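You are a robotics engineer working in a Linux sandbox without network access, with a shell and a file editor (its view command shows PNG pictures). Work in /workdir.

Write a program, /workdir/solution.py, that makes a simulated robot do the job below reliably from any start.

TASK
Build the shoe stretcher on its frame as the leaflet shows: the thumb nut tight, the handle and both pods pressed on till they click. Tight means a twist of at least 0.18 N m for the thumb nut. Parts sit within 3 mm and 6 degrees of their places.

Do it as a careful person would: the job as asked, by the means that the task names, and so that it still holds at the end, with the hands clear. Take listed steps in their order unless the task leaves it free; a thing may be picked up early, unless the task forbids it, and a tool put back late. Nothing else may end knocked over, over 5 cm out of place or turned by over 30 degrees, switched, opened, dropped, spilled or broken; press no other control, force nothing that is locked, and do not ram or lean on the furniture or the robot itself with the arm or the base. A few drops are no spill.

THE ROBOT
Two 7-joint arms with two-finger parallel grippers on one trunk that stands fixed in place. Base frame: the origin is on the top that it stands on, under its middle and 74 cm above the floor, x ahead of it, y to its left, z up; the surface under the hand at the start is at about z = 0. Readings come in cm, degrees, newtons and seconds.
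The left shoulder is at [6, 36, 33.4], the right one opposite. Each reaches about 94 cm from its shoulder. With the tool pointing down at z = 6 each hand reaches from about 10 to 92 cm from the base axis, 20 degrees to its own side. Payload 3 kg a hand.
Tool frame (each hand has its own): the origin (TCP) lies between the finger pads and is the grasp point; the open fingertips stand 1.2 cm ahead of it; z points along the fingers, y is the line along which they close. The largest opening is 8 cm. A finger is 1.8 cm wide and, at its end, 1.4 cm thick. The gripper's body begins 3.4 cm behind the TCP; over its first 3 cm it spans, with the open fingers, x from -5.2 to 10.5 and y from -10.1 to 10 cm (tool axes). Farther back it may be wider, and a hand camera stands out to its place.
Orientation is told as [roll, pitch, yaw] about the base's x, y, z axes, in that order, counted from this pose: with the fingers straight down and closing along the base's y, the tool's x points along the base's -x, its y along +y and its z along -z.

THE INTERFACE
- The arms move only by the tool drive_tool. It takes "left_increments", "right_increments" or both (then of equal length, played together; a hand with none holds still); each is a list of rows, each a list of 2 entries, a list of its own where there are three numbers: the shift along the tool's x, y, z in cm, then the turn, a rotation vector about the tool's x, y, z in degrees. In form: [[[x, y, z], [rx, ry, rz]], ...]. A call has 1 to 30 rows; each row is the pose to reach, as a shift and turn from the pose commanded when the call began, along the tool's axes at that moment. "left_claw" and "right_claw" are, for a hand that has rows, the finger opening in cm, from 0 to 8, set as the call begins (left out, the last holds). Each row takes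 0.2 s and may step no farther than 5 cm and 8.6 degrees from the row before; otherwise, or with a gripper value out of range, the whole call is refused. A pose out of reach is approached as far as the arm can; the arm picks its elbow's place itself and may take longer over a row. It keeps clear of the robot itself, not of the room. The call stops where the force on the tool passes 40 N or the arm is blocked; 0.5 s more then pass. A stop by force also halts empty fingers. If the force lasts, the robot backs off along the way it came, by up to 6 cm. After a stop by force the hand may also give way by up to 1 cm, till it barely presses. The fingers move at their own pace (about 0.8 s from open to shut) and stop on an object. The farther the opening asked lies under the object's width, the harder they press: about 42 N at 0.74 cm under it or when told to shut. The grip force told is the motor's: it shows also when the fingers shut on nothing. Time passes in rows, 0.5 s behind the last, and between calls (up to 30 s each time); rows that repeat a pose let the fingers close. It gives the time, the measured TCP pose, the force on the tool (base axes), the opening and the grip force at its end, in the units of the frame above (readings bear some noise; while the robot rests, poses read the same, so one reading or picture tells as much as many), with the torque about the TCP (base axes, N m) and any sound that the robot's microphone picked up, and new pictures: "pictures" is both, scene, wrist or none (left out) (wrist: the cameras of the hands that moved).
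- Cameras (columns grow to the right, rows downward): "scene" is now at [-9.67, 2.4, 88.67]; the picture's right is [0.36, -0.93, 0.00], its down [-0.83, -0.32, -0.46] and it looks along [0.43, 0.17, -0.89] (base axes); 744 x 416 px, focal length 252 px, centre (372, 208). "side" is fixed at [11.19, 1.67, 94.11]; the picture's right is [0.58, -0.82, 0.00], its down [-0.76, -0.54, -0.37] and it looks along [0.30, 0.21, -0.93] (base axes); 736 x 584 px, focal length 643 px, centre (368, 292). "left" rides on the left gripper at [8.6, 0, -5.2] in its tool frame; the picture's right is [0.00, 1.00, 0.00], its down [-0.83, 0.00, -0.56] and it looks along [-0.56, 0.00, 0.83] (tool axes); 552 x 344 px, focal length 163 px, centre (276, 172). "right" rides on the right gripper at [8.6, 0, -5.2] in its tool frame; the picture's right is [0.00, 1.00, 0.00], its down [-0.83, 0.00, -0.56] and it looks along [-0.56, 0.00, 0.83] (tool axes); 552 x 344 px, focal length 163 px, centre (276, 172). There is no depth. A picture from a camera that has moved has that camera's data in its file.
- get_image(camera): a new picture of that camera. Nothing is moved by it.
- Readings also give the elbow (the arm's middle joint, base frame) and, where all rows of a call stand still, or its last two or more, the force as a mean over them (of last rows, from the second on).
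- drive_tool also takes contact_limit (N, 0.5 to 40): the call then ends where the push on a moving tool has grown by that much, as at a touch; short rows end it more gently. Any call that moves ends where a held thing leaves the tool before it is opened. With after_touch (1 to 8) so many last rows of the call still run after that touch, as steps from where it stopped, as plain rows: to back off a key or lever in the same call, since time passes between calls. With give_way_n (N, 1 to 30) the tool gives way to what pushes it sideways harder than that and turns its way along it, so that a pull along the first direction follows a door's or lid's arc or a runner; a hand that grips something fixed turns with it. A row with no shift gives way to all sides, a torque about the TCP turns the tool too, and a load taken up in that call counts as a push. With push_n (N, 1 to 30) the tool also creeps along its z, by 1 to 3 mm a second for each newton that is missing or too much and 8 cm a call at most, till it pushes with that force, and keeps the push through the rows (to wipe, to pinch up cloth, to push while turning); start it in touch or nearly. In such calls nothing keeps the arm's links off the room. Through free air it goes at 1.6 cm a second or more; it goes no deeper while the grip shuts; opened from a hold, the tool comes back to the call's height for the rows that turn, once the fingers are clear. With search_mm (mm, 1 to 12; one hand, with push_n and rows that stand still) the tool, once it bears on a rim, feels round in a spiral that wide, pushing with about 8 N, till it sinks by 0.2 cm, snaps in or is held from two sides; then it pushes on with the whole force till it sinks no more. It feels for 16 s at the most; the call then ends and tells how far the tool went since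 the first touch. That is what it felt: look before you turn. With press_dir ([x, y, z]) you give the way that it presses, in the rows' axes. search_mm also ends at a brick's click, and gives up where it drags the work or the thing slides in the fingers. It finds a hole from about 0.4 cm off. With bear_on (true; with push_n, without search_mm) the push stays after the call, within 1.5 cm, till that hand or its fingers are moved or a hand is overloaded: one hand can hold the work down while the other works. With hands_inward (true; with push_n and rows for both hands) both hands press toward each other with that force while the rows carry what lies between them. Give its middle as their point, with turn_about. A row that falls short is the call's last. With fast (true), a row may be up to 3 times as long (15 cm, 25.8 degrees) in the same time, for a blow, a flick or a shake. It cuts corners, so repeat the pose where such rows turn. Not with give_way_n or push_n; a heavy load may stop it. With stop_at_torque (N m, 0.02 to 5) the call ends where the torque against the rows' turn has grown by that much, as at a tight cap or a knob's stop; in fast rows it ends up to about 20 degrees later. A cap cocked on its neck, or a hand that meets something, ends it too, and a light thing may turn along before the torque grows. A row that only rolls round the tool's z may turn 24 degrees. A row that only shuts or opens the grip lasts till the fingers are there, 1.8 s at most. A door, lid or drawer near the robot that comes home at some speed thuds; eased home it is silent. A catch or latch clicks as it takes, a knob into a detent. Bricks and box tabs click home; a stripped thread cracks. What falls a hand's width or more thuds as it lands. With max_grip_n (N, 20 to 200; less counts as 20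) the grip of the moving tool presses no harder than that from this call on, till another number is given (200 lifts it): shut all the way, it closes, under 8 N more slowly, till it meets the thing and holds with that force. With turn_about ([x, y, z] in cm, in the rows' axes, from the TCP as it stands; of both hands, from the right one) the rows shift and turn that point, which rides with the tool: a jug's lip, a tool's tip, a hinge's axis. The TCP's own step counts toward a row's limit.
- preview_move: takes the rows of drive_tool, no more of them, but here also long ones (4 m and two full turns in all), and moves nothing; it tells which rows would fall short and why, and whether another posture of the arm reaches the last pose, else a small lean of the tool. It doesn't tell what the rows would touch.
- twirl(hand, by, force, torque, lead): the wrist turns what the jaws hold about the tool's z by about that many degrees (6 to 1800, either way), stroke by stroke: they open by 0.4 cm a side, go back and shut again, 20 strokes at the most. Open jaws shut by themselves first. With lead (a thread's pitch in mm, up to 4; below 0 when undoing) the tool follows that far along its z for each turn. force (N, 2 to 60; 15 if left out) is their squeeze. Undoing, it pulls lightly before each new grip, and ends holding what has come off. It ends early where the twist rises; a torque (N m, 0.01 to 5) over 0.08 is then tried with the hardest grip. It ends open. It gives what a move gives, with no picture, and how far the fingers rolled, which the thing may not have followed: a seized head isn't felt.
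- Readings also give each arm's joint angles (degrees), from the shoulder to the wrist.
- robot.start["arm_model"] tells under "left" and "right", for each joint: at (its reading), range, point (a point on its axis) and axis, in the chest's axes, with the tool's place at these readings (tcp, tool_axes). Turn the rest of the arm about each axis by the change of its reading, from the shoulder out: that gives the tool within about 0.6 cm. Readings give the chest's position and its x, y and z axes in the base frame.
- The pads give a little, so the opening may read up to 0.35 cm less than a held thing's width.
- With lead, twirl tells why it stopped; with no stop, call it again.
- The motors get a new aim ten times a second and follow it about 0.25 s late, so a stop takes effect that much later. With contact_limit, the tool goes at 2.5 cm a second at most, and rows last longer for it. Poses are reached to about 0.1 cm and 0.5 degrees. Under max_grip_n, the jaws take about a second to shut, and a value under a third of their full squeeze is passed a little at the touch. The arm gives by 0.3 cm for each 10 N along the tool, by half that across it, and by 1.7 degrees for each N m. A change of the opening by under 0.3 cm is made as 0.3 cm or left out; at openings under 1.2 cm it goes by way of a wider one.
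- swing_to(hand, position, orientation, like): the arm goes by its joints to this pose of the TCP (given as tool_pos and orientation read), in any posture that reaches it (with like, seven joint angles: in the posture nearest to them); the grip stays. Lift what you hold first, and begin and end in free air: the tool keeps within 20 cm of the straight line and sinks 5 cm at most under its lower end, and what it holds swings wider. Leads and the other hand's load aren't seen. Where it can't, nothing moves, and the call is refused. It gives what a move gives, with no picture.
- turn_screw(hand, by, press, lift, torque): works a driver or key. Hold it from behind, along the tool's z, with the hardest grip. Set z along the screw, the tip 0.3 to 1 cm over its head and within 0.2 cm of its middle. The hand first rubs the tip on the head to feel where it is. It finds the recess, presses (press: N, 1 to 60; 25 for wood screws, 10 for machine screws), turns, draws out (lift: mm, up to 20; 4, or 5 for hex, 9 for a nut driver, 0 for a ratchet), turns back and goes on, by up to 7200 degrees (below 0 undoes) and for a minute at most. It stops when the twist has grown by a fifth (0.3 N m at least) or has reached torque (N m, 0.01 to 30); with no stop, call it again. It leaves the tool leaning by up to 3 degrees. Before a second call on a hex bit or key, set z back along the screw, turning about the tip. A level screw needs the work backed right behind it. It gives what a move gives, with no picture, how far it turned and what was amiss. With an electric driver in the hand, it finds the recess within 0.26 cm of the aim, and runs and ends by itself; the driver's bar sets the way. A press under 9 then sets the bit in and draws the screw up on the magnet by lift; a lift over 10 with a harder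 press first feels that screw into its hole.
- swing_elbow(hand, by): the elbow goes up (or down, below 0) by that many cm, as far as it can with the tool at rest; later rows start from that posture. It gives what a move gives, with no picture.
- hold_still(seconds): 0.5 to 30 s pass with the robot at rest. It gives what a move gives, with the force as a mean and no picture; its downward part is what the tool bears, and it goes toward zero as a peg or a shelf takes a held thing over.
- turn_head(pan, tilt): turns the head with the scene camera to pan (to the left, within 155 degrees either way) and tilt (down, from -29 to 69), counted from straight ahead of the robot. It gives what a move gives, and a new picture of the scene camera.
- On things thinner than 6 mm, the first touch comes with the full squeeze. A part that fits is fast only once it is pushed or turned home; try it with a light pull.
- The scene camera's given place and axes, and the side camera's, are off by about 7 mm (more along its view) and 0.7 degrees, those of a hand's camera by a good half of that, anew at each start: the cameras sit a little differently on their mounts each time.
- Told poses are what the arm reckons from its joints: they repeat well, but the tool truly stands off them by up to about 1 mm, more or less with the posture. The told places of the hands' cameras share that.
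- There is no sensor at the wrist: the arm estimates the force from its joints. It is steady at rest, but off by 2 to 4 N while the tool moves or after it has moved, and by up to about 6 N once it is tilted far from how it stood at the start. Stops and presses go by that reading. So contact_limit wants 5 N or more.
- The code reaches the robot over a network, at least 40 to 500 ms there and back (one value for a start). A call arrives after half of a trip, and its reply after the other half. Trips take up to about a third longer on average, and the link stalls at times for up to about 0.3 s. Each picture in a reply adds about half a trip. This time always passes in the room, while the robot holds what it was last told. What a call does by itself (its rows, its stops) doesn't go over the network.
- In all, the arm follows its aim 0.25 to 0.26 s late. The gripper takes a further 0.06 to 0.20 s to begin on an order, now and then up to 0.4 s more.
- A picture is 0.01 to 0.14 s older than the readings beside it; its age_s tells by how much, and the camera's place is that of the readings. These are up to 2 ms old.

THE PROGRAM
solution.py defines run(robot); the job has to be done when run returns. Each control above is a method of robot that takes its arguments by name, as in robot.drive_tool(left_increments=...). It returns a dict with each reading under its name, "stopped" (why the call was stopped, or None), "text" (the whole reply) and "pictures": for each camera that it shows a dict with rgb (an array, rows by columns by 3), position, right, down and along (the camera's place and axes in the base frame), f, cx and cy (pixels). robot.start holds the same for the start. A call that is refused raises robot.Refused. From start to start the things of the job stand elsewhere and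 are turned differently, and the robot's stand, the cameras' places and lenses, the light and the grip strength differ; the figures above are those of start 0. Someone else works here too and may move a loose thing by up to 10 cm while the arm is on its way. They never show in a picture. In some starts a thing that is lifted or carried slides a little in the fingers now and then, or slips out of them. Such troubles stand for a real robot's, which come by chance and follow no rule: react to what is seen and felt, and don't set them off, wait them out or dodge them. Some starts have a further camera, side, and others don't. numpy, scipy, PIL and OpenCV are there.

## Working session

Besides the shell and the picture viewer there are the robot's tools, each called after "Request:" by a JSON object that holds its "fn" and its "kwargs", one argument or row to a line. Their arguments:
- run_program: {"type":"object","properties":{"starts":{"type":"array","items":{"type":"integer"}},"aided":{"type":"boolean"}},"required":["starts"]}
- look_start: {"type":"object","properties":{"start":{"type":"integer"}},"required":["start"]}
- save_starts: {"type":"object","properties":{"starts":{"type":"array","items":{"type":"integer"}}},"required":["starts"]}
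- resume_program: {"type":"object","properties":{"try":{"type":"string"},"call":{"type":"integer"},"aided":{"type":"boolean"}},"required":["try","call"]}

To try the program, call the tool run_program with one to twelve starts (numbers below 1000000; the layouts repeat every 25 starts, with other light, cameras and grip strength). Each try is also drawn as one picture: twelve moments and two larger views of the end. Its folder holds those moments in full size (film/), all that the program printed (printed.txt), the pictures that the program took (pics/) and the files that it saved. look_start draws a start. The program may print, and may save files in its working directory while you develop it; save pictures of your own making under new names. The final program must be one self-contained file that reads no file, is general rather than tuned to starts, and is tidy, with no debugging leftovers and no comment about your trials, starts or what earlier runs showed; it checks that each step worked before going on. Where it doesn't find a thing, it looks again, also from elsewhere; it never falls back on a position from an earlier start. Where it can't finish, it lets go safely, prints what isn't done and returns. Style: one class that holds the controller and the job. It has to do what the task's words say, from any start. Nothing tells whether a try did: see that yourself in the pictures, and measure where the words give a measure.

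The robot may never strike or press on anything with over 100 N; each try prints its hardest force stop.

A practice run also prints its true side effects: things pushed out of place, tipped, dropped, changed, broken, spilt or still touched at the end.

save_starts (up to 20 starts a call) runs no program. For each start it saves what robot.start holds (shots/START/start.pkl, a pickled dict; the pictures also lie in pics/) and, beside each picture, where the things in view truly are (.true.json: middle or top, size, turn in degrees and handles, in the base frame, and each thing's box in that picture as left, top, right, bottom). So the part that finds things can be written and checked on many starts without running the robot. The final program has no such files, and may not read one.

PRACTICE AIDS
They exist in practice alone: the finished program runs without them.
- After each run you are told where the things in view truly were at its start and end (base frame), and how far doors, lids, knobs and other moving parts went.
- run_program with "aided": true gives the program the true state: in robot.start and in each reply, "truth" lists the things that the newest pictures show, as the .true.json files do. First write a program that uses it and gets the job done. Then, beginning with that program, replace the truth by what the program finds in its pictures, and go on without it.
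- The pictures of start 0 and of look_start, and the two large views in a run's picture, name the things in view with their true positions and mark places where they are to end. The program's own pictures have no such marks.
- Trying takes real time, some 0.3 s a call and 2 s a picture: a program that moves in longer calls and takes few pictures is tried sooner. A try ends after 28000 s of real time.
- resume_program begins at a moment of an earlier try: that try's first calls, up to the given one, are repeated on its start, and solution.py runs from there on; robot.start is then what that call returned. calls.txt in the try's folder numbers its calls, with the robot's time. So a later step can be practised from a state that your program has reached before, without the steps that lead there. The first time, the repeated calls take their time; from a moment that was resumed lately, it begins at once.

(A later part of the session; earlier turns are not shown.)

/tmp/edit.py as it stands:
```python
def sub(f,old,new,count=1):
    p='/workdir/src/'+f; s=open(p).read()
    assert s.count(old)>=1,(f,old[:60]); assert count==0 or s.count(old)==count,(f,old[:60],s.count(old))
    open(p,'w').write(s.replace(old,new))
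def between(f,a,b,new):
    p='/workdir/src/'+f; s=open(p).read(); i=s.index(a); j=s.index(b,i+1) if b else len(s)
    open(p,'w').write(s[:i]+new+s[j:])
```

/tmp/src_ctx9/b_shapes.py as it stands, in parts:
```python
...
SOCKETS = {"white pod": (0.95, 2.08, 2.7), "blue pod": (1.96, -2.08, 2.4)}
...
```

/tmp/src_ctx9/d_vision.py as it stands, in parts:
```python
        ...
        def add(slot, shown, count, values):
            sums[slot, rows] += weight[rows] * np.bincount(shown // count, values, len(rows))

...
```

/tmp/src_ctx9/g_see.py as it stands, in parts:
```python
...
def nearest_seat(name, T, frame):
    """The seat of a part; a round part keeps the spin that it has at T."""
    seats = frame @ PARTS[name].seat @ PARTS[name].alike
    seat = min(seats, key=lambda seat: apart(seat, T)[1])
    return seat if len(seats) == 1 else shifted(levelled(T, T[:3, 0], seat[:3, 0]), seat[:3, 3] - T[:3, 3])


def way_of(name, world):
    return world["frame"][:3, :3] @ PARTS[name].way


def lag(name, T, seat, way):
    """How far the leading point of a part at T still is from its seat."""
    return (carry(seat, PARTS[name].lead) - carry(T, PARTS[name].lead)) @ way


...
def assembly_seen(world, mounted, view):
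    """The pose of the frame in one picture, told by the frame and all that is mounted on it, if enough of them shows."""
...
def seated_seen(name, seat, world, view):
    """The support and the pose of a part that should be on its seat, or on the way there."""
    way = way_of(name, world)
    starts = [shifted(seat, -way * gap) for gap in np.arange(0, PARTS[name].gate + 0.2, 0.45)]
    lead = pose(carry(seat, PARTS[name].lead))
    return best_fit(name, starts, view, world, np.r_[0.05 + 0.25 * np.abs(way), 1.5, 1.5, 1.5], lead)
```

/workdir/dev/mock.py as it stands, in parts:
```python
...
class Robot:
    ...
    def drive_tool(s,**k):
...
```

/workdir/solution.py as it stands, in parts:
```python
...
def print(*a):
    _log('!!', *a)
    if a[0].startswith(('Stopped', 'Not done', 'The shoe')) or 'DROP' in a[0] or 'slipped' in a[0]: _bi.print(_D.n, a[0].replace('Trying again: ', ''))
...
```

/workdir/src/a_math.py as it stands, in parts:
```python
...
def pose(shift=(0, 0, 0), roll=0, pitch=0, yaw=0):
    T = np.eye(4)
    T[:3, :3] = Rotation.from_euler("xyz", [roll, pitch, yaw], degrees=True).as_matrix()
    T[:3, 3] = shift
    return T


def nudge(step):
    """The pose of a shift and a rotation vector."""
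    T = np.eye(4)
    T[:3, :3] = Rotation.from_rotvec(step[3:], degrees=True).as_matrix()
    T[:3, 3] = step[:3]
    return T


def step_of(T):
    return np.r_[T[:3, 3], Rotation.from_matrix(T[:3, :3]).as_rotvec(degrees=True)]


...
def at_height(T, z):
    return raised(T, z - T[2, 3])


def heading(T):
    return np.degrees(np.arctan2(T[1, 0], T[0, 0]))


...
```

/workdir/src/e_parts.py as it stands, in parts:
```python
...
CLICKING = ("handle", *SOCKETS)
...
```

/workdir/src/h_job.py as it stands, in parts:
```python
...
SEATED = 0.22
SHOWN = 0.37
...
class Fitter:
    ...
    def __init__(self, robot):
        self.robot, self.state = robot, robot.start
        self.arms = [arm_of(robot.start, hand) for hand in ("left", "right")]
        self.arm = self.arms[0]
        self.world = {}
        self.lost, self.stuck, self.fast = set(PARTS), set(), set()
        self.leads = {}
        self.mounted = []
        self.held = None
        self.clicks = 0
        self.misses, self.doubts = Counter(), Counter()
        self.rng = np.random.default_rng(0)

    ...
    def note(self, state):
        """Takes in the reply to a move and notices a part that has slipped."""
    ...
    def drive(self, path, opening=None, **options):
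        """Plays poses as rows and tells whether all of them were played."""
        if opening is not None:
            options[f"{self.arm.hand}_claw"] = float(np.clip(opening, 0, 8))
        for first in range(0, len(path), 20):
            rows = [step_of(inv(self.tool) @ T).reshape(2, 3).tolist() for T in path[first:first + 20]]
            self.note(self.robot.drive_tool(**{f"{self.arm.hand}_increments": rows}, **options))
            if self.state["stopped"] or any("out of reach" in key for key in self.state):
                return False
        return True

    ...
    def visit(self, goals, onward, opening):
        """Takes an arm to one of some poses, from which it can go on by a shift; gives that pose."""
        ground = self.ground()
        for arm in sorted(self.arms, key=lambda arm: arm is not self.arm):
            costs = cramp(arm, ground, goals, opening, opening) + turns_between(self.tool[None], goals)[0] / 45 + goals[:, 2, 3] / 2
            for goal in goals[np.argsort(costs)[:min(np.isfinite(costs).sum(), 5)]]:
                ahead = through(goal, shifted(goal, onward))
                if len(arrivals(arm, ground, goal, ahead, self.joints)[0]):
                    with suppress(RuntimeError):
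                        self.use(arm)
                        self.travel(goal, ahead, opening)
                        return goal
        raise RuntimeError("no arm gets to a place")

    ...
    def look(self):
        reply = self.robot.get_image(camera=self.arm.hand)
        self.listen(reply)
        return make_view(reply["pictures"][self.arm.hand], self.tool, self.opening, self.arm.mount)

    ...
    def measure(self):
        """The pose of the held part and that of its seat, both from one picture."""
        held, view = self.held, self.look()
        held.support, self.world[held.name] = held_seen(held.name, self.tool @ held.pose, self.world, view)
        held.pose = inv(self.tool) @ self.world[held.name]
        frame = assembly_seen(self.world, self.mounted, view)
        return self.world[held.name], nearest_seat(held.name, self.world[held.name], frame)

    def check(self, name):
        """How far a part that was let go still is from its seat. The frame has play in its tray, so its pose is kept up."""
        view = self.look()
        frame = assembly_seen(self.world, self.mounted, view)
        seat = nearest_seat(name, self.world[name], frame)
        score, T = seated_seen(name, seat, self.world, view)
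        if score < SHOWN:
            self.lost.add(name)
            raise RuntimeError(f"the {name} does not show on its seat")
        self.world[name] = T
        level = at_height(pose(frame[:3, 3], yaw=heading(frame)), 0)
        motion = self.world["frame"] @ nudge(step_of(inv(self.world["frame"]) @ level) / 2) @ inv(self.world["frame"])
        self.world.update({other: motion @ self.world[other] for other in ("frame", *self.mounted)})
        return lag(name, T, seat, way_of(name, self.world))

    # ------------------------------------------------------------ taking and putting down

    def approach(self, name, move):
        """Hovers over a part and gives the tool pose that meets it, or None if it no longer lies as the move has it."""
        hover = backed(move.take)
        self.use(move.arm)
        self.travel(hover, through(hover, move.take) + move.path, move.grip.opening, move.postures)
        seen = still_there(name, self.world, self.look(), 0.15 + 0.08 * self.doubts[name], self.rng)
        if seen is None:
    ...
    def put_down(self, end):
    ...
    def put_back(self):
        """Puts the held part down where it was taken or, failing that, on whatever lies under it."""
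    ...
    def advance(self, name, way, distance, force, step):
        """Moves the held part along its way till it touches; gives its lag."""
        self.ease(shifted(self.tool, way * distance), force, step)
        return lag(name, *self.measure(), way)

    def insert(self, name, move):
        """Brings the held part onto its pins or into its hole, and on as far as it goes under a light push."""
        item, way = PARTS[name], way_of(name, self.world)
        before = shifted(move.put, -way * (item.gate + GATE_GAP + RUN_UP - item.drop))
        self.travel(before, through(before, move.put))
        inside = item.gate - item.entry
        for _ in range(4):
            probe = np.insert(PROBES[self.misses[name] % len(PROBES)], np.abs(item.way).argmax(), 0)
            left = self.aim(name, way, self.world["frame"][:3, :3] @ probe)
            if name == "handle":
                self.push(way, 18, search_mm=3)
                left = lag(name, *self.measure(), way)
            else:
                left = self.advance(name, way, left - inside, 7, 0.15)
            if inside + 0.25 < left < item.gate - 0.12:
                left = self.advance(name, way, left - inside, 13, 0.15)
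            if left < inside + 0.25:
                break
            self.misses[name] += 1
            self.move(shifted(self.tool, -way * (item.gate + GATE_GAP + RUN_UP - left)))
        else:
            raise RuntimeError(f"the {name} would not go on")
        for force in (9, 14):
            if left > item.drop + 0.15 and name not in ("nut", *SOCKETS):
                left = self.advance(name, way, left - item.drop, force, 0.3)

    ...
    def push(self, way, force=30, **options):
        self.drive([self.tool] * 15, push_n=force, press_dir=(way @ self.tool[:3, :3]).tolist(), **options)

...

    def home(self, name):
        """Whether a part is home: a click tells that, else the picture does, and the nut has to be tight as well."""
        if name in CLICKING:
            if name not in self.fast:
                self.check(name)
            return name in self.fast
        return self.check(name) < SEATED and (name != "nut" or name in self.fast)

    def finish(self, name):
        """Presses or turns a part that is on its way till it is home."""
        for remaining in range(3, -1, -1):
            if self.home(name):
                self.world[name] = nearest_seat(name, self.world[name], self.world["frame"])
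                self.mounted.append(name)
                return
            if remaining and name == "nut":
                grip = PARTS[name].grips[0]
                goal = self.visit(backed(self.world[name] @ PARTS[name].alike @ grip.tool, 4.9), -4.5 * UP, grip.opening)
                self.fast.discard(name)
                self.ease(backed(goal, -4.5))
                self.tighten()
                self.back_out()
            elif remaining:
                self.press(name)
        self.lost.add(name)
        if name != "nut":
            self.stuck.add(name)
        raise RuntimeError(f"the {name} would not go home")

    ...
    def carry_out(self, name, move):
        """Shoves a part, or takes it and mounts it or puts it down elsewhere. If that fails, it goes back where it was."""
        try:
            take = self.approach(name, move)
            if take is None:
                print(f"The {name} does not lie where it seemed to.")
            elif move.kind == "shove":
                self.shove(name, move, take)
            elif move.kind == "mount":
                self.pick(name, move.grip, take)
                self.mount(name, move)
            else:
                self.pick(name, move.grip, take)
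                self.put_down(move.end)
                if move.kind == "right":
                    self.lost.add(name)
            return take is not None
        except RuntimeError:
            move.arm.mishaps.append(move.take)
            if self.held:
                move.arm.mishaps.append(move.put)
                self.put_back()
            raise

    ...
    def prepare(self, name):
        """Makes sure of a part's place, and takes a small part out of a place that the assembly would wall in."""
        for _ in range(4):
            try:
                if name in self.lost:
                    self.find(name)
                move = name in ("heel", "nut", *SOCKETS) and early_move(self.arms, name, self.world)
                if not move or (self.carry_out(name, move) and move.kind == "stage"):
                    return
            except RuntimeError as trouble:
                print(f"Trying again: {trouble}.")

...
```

```bash
cd /workdir && rm -rf /tmp/src_ctx10 && cp -r src /tmp/src_ctx10 && cat /tmp/edit.py && python - <<'E'
import sys; sys.path.insert(0,'/tmp')
from edit import *
f='h_job.py'
sub(f,'''    def insert(self, name, move):
''','''    def feel(self, name, way, force, reach):
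        """Feels round with the held part till it sinks in; gives its lag."""
        self.push(way, force, search_mm=reach)
        return lag(name, *self.measure(), way)

    def insert(self, name, move):
''')
sub(f,'''            if name == "handle":
                self.push(way, 18, search_mm=3)
                left = lag(name, *self.measure(), way)
            else:
                left = self.advance(name, way, left - inside, 7, 0.15)
            if inside + 0.25 < left < item.gate - 0.12:
''','''            left = self.feel(name, way, 18, 3) if name == "handle" else self.advance(name, way, left - inside, 7, 0.15)
            if inside + 0.25 < left and name in ("heel", "yoke", *SOCKETS):
                left = self.feel(name, way, 10, 4)
            elif inside + 0.25 < left < item.gate - 0.12:
''')
between(f,'    def check(self, name):','    # ------------------------------------------------------------ taking and putting down','''    def track(self, view):
        """The frame's pose in a picture. It has play in its tray, so its place and that of all on it are kept up."""
        frame = assembly_seen(self.world, self.mounted, view)
        level = at_height(pose(frame[:3, 3], yaw=heading(frame)), 0)
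        motion = self.world["frame"] @ nudge(step_of(inv(self.world["frame"]) @ level) / 2) @ inv(self.world["frame"])
        self.world.update({other: motion @ self.world[other] for other in ("frame", *self.mounted)})
        return frame

    def check(self, name):
        """How far a part that was let go still is from its seat."""
        view = self.look()
        seat = nearest_seat(name, self.world[name], self.track(view))
        score, T = seated_seen(name, seat, self.world, view)
        if score < SHOWN:
            self.lost.add(name)
            raise RuntimeError(f"the {name} does not show on its seat")
        self.world[name] = T
        return lag(name, T, seat, way_of(name, self.world))

''')
E
grep -n "def track" -B3 -A25 src/h_job.py; cat src/g_see.py
```

```text
def sub(f,old,new,count=1):
    p='/workdir/src/'+f; s=open(p).read()
    assert s.count(old)>=1,(f,old[:60]); assert count==0 or s.count(old)==count,(f,old[:60],s.count(old))
    open(p,'w').write(s.replace(old,new))
def between(f,a,b,new):
    p='/workdir/src/'+f; s=open(p).read(); i=s.index(a); j=s.index(b,i+1) if b else len(s)
    open(p,'w').write(s[:i]+new+s[j:])
252-        frame = assembly_seen(self.world, self.mounted, view)
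253-        return self.world[held.name], nearest_seat(held.name, self.world[held.name], frame)
254-
255:    def track(self, view):
256-        """The frame's pose in a picture. It has play in its tray, so its place and that of all on it are kept up."""
257-        frame = assembly_seen(self.world, self.mounted, view)
258-        level = at_height(pose(frame[:3, 3], yaw=heading(frame)), 0)
259-        motion = self.world["frame"] @ nudge(step_of(inv(self.world["frame"]) @ level) / 2) @ inv(self.world["frame"])
260-        self.world.update({other: motion @ self.world[other] for other in ("frame", *self.mounted)})
261-        return frame
262-
263-    def check(self, name):
264-        """How far a part that was let go still is from its seat."""
265-        view = self.look()
266-        seat = nearest_seat(name, self.world[name], self.track(view))
267-        score, T = seated_seen(name, seat, self.world, view)
268-        if score < SHOWN:
269-            self.lost.add(name)
270-            raise RuntimeError(f"the {name} does not show on its seat")
271-        self.world[name] = T
272-        return lag(name, T, seat, way_of(name, self.world))
273-
274-    # ------------------------------------------------------------ taking and putting down
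275-
276-    def approach(self, name, move):
277-        """Hovers over a part and gives the tool pose that meets it, or None if it no longer lies as the move has it."""
278-        hover = backed(move.take)
279-        self.use(move.arm)
280-        self.travel(hover, through(hover, move.take) + move.path, move.grip.opening, move.postures)

# ---------------------------------------------------------------- telling where the parts are

FOUND = 1.7
STILL_THERE = 1.3
LOOKALIKE_TURNS = {"frame": (180,), "heel": (90, 180, 270), "yoke": range(60, 360, 60), "handle": (180,),
                   **{name: range(30, 360, 30) for name in SOCKETS}}
FACING_BONUS = {"nut": 0.32, **dict.fromkeys(CLICKING, 0.08)}


def covers_of(world, name, point):
    """The triangles of the other things near a point."""
    return np.concatenate([NOTHING] + [carry(T, SHAPES[other].triangles) for other, T in world.items() if other != name
                                       and norm(carry(T, SHAPES[other].centre) - point) < SHAPES[other].radius + 14])


def best_views(views, point, count=4):
    ranked = sorted(views, key=lambda view: -worth(view, point))[:count]
    return [view for view in ranked if worth(view, point) > 0] or ranked[:1]


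def merit(shape, T, views, covers):
    """How well the pictures show a thing at a pose: over FOUND where it is there, 3 at the very most."""
    return support(shape, T, views, covers) + np.sum(likeness(shape, T[None], views))


def stance_near(name, T):
    """The way of standing or lying that is like T, or None."""
    for stance, turned in product(PARTS[name].stances, T @ PARTS[name].alike):
        up = turned[:3, :3] @ stance[2, :3]
        if up[2] > np.cos(np.radians(11)) and abs(turned[2, 3] - stance[2, 3]) < 0.4:
            return at_height(levelled(turned, up, UP), stance[2, 3])
    return None


def filled(world, name, margin):
    """A function that tells which points lie under the table top, or inside or within a margin of the things but one."""
    heights = cv2.dilate(relief({other: T for other, T in world.items() if other != name}).heights, disc(margin))
    return lambda points: points[..., 2] < heights[cells(points)] - 0.3


def sighting(name, candidates, views, world):
    """The best fit from candidate poses, and its merit. The winner is also tried turned round, as it may look alike.

    A usual stance is likelier than any other, and so is the way round that the part was seen before. A hub, bore or peg
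    that faces the camera fits nearly as well when taken to face away, but not the other way round, so that is favoured.
    """
    shape, taken = SHAPES[name], filled(world, name, 0)

    def fitted(T):
        centre = carry(T, shape.centre)
        near, covers = best_views(views, centre), covers_of(world, name, centre)
        standing = stance_near(name, T) if name in PARTS else T
        spread = (1, 1, 0.5, 15, 15, 20) if standing is None else (1, 1, 0.03, 0.5, 0.5, 20)
        T = refine(shape, T if standing is None else standing, near, covers, spread, (0.5, 0.3, 0.2, 0.15))
        facing = np.mean([max(unit(view.camera[:3, 3] - centre) @ T[:3, 0], 0) for view in near])
        score = merit(shape, T, near, covers) - 0.1 * (standing is None) + FACING_BONUS.get(name, 0) * facing
        if name in world and T[:3, 0] @ world[name][:3, 0] < -0.2:
            score -= 0.1
        if name in PARTS and not engaged(name, {**world, name: T}):
            score -= 2 * max(taken(carry(T, shape.hull)).mean() - 0.12, 0)
        return score, T

    best = max(map(fitted, candidates), key=lambda fit: fit[0])
    centre = carry(best[1], shape.centre)
    turns = [pose(centre, yaw=yaw) @ pose(-centre) @ best[1] for yaw in LOOKALIKE_TURNS.get(name, ())]
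    if name == "nut":
        turns.append(best[1] @ pose((-0.44, 0, 0), yaw=180))
    return max([best, *map(fitted, turns)], key=lambda fit: fit[0])


def stance_groups(name, seen_before, loose):
    """The ways that a thing may stand, in groups that are each searched for. A loose search also looks on top of things."""
    if name not in PARTS:
        return [UPRIGHT]
    groups = [PARTS[name].stances]
    if seen_before or loose or SHAPES[name].radius < 2.2:
        groups += [[T] for T in FALLEN[name].poses]
    return [np.array([raised(T, z) for T in group for z in ((0, 0, 1.5, 3, 4.5) if loose else (0,))]) for group in groups]


def best_in(name, groups, views, area, world, loose, rng, hints=()):
    """The best fit of a thing in an area, and its merit."""
    taken = filled(world, name, 0.5)
    candidates = [T for group in groups for T in guesses(SHAPES[name], group, views, area, taken, loose, rng)]
    return sighting(name, [*hints, *candidates], views, world)


def still_there(name, world, view, margin, rng):
    """The pose of a part in a close picture; None if it doesn't show where it was, or shows better by a margin elsewhere."""
    T, shape = world[name], SHAPES[name]
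    centre = carry(T, shape.centre)
    score, seen = sighting(name, [T], [view], world)
    groups = [T[None]] + stance_groups(name, False, 0) * int(shape.radius < 2.2)
    rival, other = best_in(name, groups, [view], (centre - 7, centre + 7), world, 0, rng)
    if rival > score and norm(carry(other, shape.centre) - centre) < 0.6:
        score, seen = rival, other
    return seen if score > max(STILL_THERE, rival - margin) else None


def on_holder(name, world):
    stance = stance_near(name, world[name]) if name in HOLDERS and not engaged(name, world) else None
    return stance is not None and abs(stance[2, 3] - PARTS[name].stances[0][2, 3]) < 0.1


def holders_under(name, T):
    """The poses that a part's holder may have; the wheel and the handle would lie on it either way round."""
    turns = (0, 180) if name in ("wheel", "handle") else (0,)
    return [pose((*T[:2, 3], 0), yaw=heading(T) + turn) @ pose((-HOLDERS[name][1], 0, 0)) for turn in turns]


def mates(name, world):
    """The other parts that lie on the holder of a part."""
    return [other for other in HOLDERS if name in HOLDERS and other != name and other in world
            and HOLDERS[other][0] == HOLDERS[name][0] and on_holder(other, world)]


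def nearest_seat(name, T, frame):
    """The seat of a part; a round part keeps the spin that it has at T."""
    seats = frame @ PARTS[name].seat @ PARTS[name].alike
    seat = min(seats, key=lambda seat: apart(seat, T)[1])
    return seat if len(seats) == 1 else shifted(levelled(T, T[:3, 0], seat[:3, 0]), seat[:3, 3] - T[:3, 3])


def way_of(name, world):
    return world["frame"][:3, :3] @ PARTS[name].way


def lag(name, T, seat, way):
    """How far the leading point of a part at T still is from its seat."""
    return (carry(seat, PARTS[name].lead) - carry(T, PARTS[name].lead)) @ way


def engaged(name, world):
    """Whether a part is on its pins or in its hole, however far."""
    item, T, way = PARTS[name], world[name], way_of(name, world)
    seat = nearest_seat(name, T, world["frame"])
    miss = carry(seat, item.lead) - carry(T, item.lead)
    return -0.5 < miss @ way < item.gate and norm(np.cross(miss, way)) < 0.4 and apart(T, seat)[1] < 15


def assembly_seen(world, mounted, view):
    """The pose of the frame in one picture, told by the frame and all that is mounted on it, if enough of them shows."""
    things = [(SHAPES[name], world[name], covers_of(world, name, carry(world[name], SHAPES[name].centre)))
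              for name in ("frame", *mounted)]
    found = joined([match(shape, T, view, covers, 0.25) for shape, T, covers in things])
    trust = np.clip((found.length * found.sure).sum() / 120, 0.1, 1)
    return correction(things, [view], trust * np.repeat([0.1, 0.2], 3), (0.25, 0.15, 0.15), view.tool) @ world["frame"]


def best_fit(name, starts, view, world, spread, pivot):
    """The support and the pose of the best fit of a part to one picture. The first of the starts is the likeliest."""
    shape, covers = SHAPES[name], covers_of(world, name, starts[0][:3, 3])
    fits = [refine(shape, start, [view], covers, spread, (0.4, 0.3, 0.2, 0.15, 0.15), pivot) for start in starts]
    scores = [support(shape, fit, [view], covers) - 0.08 * bool(k) for k, fit in enumerate(fits)]
    return max(scores), fits[np.argmax(scores)]


def held_seen(name, T, world, view):
    """The support and the pose of a held part that may have slid or tipped since it was at T. A rod's slide doesn't show."""
    slides = (0,) if name == "spindle" else (0, 0.4, -0.4, 0.8)
    changes = [pose((0, 0, slide)) for slide in slides]
    changes += [pose(pitch=7 * side) for side in (-1, 1) if SHAPES[name].radius > 2.2]
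    changes += [pose((0.3 * side, 0, 0)) for side in (-1, 1) if name in HALVES]
    starts = [view.tool @ change @ inv(view.tool) @ T for change in changes]
    return best_fit(name, starts, view, world, (0.08, 0.05, 0.02 + max(slides) / 4, 1.5, 4, 1.5), view.tool)


def seated_seen(name, seat, world, view):
    """The support and the pose of a part that should be on its seat, or on the way there."""
    way = way_of(name, world)
    starts = [shifted(seat, -way * gap) for gap in np.arange(0, PARTS[name].gate + 0.2, 0.45)]
    lead = pose(carry(seat, PARTS[name].lead))
    return best_fit(name, starts, view, world, np.r_[0.05 + 0.25 * np.abs(way), 1.5, 1.5, 1.5], lead)
```

```bash
cd /workdir && python - <<'E'
import sys; sys.path.insert(0,'/tmp')
from edit import *
f='h_job.py'
between(f,'    def home(self, name):','    def finish(self, name):','''    def home(self, name):
        """Whether a part is home: a click tells that, else the picture does, and the nut has to be tight as well."""
        if name in CLICKING and name in self.fast:
            self.track(self.look())
            return True
        return self.check(name) < SEATED and (name in self.fast or name not in ("nut", *CLICKING))

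''')
sub(f,'''            self.note(self.robot.drive_tool(**{f"{self.arm.hand}_increments": rows}, **options))
''','''            self.command("drive_tool", **{f"{self.arm.hand}_increments": rows}, **options)
''')
E
grep -n "self.note\|Refused" src/*.py
```

```text
src/h_job.py:114:                with suppress(self.robot.Refused):
src/h_job.py:117:                        self.note(self.robot.swing_to(hand=self.arm.hand, position=tool[:3, 3].tolist(),
src/h_job.py:441:            self.note(self.robot.twirl(hand=self.arm.hand, by=720, force=20, torque=TWIST, lead=1.0))
src/h_job.py:568:        except (RuntimeError, self.robot.Refused) as trouble:
src/h_job.py:570:        with suppress(RuntimeError, self.robot.Refused):
```

```bash
cd /workdir && python - <<'E'
import sys; sys.path.insert(0,'/tmp')
from edit import *
f='h_job.py'
sub(f,'''            self.command("drive_tool", **{f"{self.arm.hand}_increments": rows}, **options)
''','''            self.note(self.robot.drive_tool(**{f"{self.arm.hand}_increments": rows}, **options))
''')
sub(f,'''        self.robot, self.state = robot, robot.start
''','''        self.robot, self.state = robot, robot.start
        self.troubles = (RuntimeError, robot.Refused)
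''')
sub(f,'''            return take is not None
        except RuntimeError:''','''            return take is not None
        except self.troubles:''')
sub(f,'except RuntimeError as trouble:','except self.troubles as trouble:',2)
sub(f,'''        with suppress(RuntimeError):
            self.put_down(self.held.origin)''','''        with suppress(*self.troubles):
            self.put_down(self.held.origin)''')
sub(f,'''        except (RuntimeError, self.robot.Refused) as trouble:
            print(f"Stopped: {trouble}.")
        with suppress(RuntimeError, self.robot.Refused):
            if "frame" in self.world:
''','''        except self.troubles as trouble:
            print(f"Stopped: {trouble}.")
        with suppress(*self.troubles):
            if self.held:
                self.put_back()
            if "frame" in self.world:
''')
E
./mk.sh && python dev/lint.py solution.py; wc solution.py; cat mk.sh; ./mk.sh dev; cat src/a_math.py src/c_arm.py
```

```text
1984 solution.py
undefined set()
unused ['__init__']
self? set()
  1984  12827 102046 solution.py
#!/bin/bash
# mk.sh [dev [extra]] : builds solution.py
cd /workdir; cat src/[a-y]_*.py > solution.py
[ -n "$1" ] && cat dev/tail.py $2 >> solution.py
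python -m py_compile solution.py && wc -l solution.py
2042 solution.py
"""Builds the shoe stretcher on its frame with two arms and their hand cameras.

Lengths are in cm, angles in degrees. A pose is a 4 x 4 matrix. Every part is a small mesh; it is
found and measured by matching the edges of that mesh with the pictures.
"""
import re
from collections import Counter
from contextlib import suppress
from itertools import islice, product
from types import SimpleNamespace as Record

import cv2
import numpy as np
from numpy.linalg import inv, norm
from scipy.spatial.transform import Rotation


# ---------------------------------------------------------------- poses

def unit(v):
    return v / (norm(v, axis=-1, keepdims=True) + 1e-12)


def pose(shift=(0, 0, 0), roll=0, pitch=0, yaw=0):
    T = np.eye(4)
    T[:3, :3] = Rotation.from_euler("xyz", [roll, pitch, yaw], degrees=True).as_matrix()
    T[:3, 3] = shift
    return T


def nudge(step):
    """The pose of a shift and a rotation vector."""
    T = np.eye(4)
    T[:3, :3] = Rotation.from_rotvec(step[3:], degrees=True).as_matrix()
    T[:3, 3] = step[:3]
    return T


def step_of(T):
    return np.r_[T[:3, 3], Rotation.from_matrix(T[:3, :3]).as_rotvec(degrees=True)]


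def apart(A, B):
    """Distance and angle between two poses."""
    step = step_of(inv(A) @ B)
    return norm(step[:3]), norm(step[3:])


def turns_between(As, Bs):
    """The angles between all poses of one row and all of another."""
    return np.degrees(np.arccos(np.clip((np.einsum("aij,bij->ab", As[:, :3, :3], Bs[:, :3, :3]) - 1) / 2, -1, 1)))


def carry(T, points):
    """Points moved by a pose, or by each of a row of poses."""
    shift = T[:3, 3] if T.ndim == 2 else T[:, None, :3, 3]
    return np.asarray(points, float) @ T[..., :3, :3].swapaxes(-1, -2) + shift


def shifted(T, shift):
    """Poses shifted in the base frame; a row of shifts makes a row of poses."""
    T = T + np.zeros(np.shape(shift)[:-1] + (1, 1))
    T[..., :3, 3] += shift
    return T


def raised(T, height):
    return shifted(T, (0, 0, height))


def at_height(T, z):
    return raised(T, z - T[2, 3])


def heading(T):
    return np.degrees(np.arctan2(T[1, 0], T[0, 0]))


def levelled(T, before, after):
    """T turned by the least angle that takes one direction of the base frame to another."""
    axis = np.cross(before, after)
    turned = nudge(np.r_[0, 0, 0, unit(axis) * np.degrees(np.arctan2(norm(axis), before @ after))]) @ T
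    turned[:3, 3] = T[:3, 3]
    return turned


def line(A, B, cm, degrees):
    """Poses from A (left out) to B in even steps no longer than those given."""
    step = step_of(inv(A) @ B)
    count = int(np.ceil(max(norm(step[:3]) / cm, norm(step[3:]) / degrees, 1e-3)))
    return [A @ nudge(step * (i + 1) / count) for i in range(count)]


UP = np.array([0, 0, 1.0])
UPRIGHT = np.eye(4)[None]
DOWN = np.diag([-1.0, 1, -1, 1])
FLIP = np.diag([-1.0, -1, 1, 1])


def tool_pose(position, roll=0, pitch=0, yaw=0):
    return pose(position, roll, pitch, yaw) @ DOWN


# ---------------------------------------------------------------- arm kinematics

COLUMN_RADII = np.array([9.6, 9.6, 6.7, 5.3, 8.1, 8.3, 12, 12, 9, 14])
LIMB_RADII = np.array([6.5, 6, 5.5, 4, 2.9, 4.9, 7.2, 5, 5, 4.5, 4.2, 4.2, 1.8, 3, 3])


def arm_of(start, hand):
    """An arm's joints in the base frame, and the mount of its camera."""
    model, chest = start["arm_model"][hand], start["chest position"]
    tool = pose(np.add(model["tcp"], chest))
    tool[:3, :3] = Rotation.from_matrix(np.transpose(model["tool_axes"])).as_matrix()
    axis, point = unit(np.array(model["axis"], float)), np.add(model["point"], chest)
    cross = np.cross(np.eye(3), axis[:, None])
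    low, high = np.transpose(model["range"])
    mount = inv(tool_pose(start[f"{hand}_tool_pos"], *start[f"{hand}_orientation"])) @ camera_pose(start["pictures"][hand])
    return Record(hand=hand, at=np.array(model["at"]), low=low, high=high, axis=axis, cross=cross, square=cross @ cross,
                  point=point, base=point[0, :2], side=-np.sign(axis[0, 2]), tool=tool, mount=mount, mishaps=[])


def forward(arm, joints):
    """Tool poses, joint points and joint axes for rows of joint angles."""
    angle = np.radians(joints - arm.at)[..., None, None]
    turns = np.eye(3) + np.sin(angle) * arm.cross + (1 - np.cos(angle)) * arm.square
    R, t = np.tile(np.eye(3), (len(joints), 1, 1)), np.zeros((len(joints), 3))
    points, axes = [], []
    for i in range(7):
        points.append(R @ arm.point[i] + t)
        axes.append(R @ arm.axis[i])
        R = R @ turns[:, i]
        t = points[-1] - R @ arm.point[i]
    tool = np.tile(np.eye(4), (len(joints), 1, 1))
    tool[:, :3, :3], tool[:, :3, 3] = R @ arm.tool[:3, :3], R @ arm.tool[:3, 3] + t
    return tool, np.stack(points, 1), np.stack(axes, 1)


def inverse(arm, goal, joints, rounds):
    """Moves rows of joint angles by least steps toward a tool pose; tells which of them got there."""
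    low, high = arm.low + 1.5, arm.high - 1.5
    for remaining in range(rounds, -1, -1):
        tool, points, axes = forward(arm, joints)
        turn = Rotation.from_matrix(goal[:3, :3] @ tool[:, :3, :3].transpose(0, 2, 1)).as_rotvec()
        error = np.c_[goal[:3, 3] - tool[:, :3, 3], 20 * turn]
        there = norm(error, axis=1) < 0.15
        if there.all() or not remaining:
            return joints, there
        J = np.concatenate([np.cross(axes, tool[:, None, :3, 3] - points), 20 * axes], 2)
        J = J * np.where((joints <= low) | (joints >= high), 0.2, 1)[..., None]
        move = np.degrees(J @ np.linalg.solve(J.transpose(0, 2, 1) @ J + np.eye(6), error[..., None]))[..., 0]
        move *= np.minimum(1, 30 / (np.abs(move).max(1, keepdims=True) + 1e-9))
        joints = np.clip(joints + move, low, high)


def arm_balls(arm, joints):
    """Centres of the balls that fill both arms' columns (COLUMN_RADII) and this arm from the elbow on (LIMB_RADII)."""
    tool, point, axis = forward(arm, joints)
    shoulder, wrist = point[:, 1], point[:, 5]
    column = [shoulder - (0, 0, h) for h in (27, 21, 15, 9)] + [shoulder + s * axis[:, 1] for s in (-6, 6)]
    column += [shoulder * (1, -1, 1) - (0, 0, h) for h in (27, 21, 15, 0)]
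    limb = [point[:, 3]] + [wrist + back * arm.side * axis[:, 4] - aside * axis[:, 5]
                            for back, aside in ((28, 0), (22, 0), (15, 5), (8, 6.6), (0, 7), (0, 0))]
    hand = [(0, 0, -24), (0, 0, -19), (0, 0, -14), (0, -7, -6.5), (0, 7, -6.5), (8, 0, -6), (0, -3.5, -1), (0, 3.5, -1)]
    return np.stack(column, 1), np.concatenate([np.stack(limb, 1), carry(tool, hand)], 1)


def postures(arm, tool):
    """Different sets of joint angles that reach a tool pose."""
    x, y, _ = tool[:3, 3] - arm.point[0]
    bearing = arm.side * np.degrees(np.arctan2(y, x))
    wrists = ((0, 60), (-70, 25), (70, 25))
    seeds = [(swing - bearing, 15, -swing, 130, *wrist, roll) for swing, wrist, roll in product(range(-70, 71, 35), wrists, (-160, -45, 70))]
    joints, there = inverse(arm, tool, np.clip(seeds, arm.low, arm.high), 14)
    return joints[there & ((np.abs(joints[:, 4]) < 100) | (joints[:, 5] > 15))]
```

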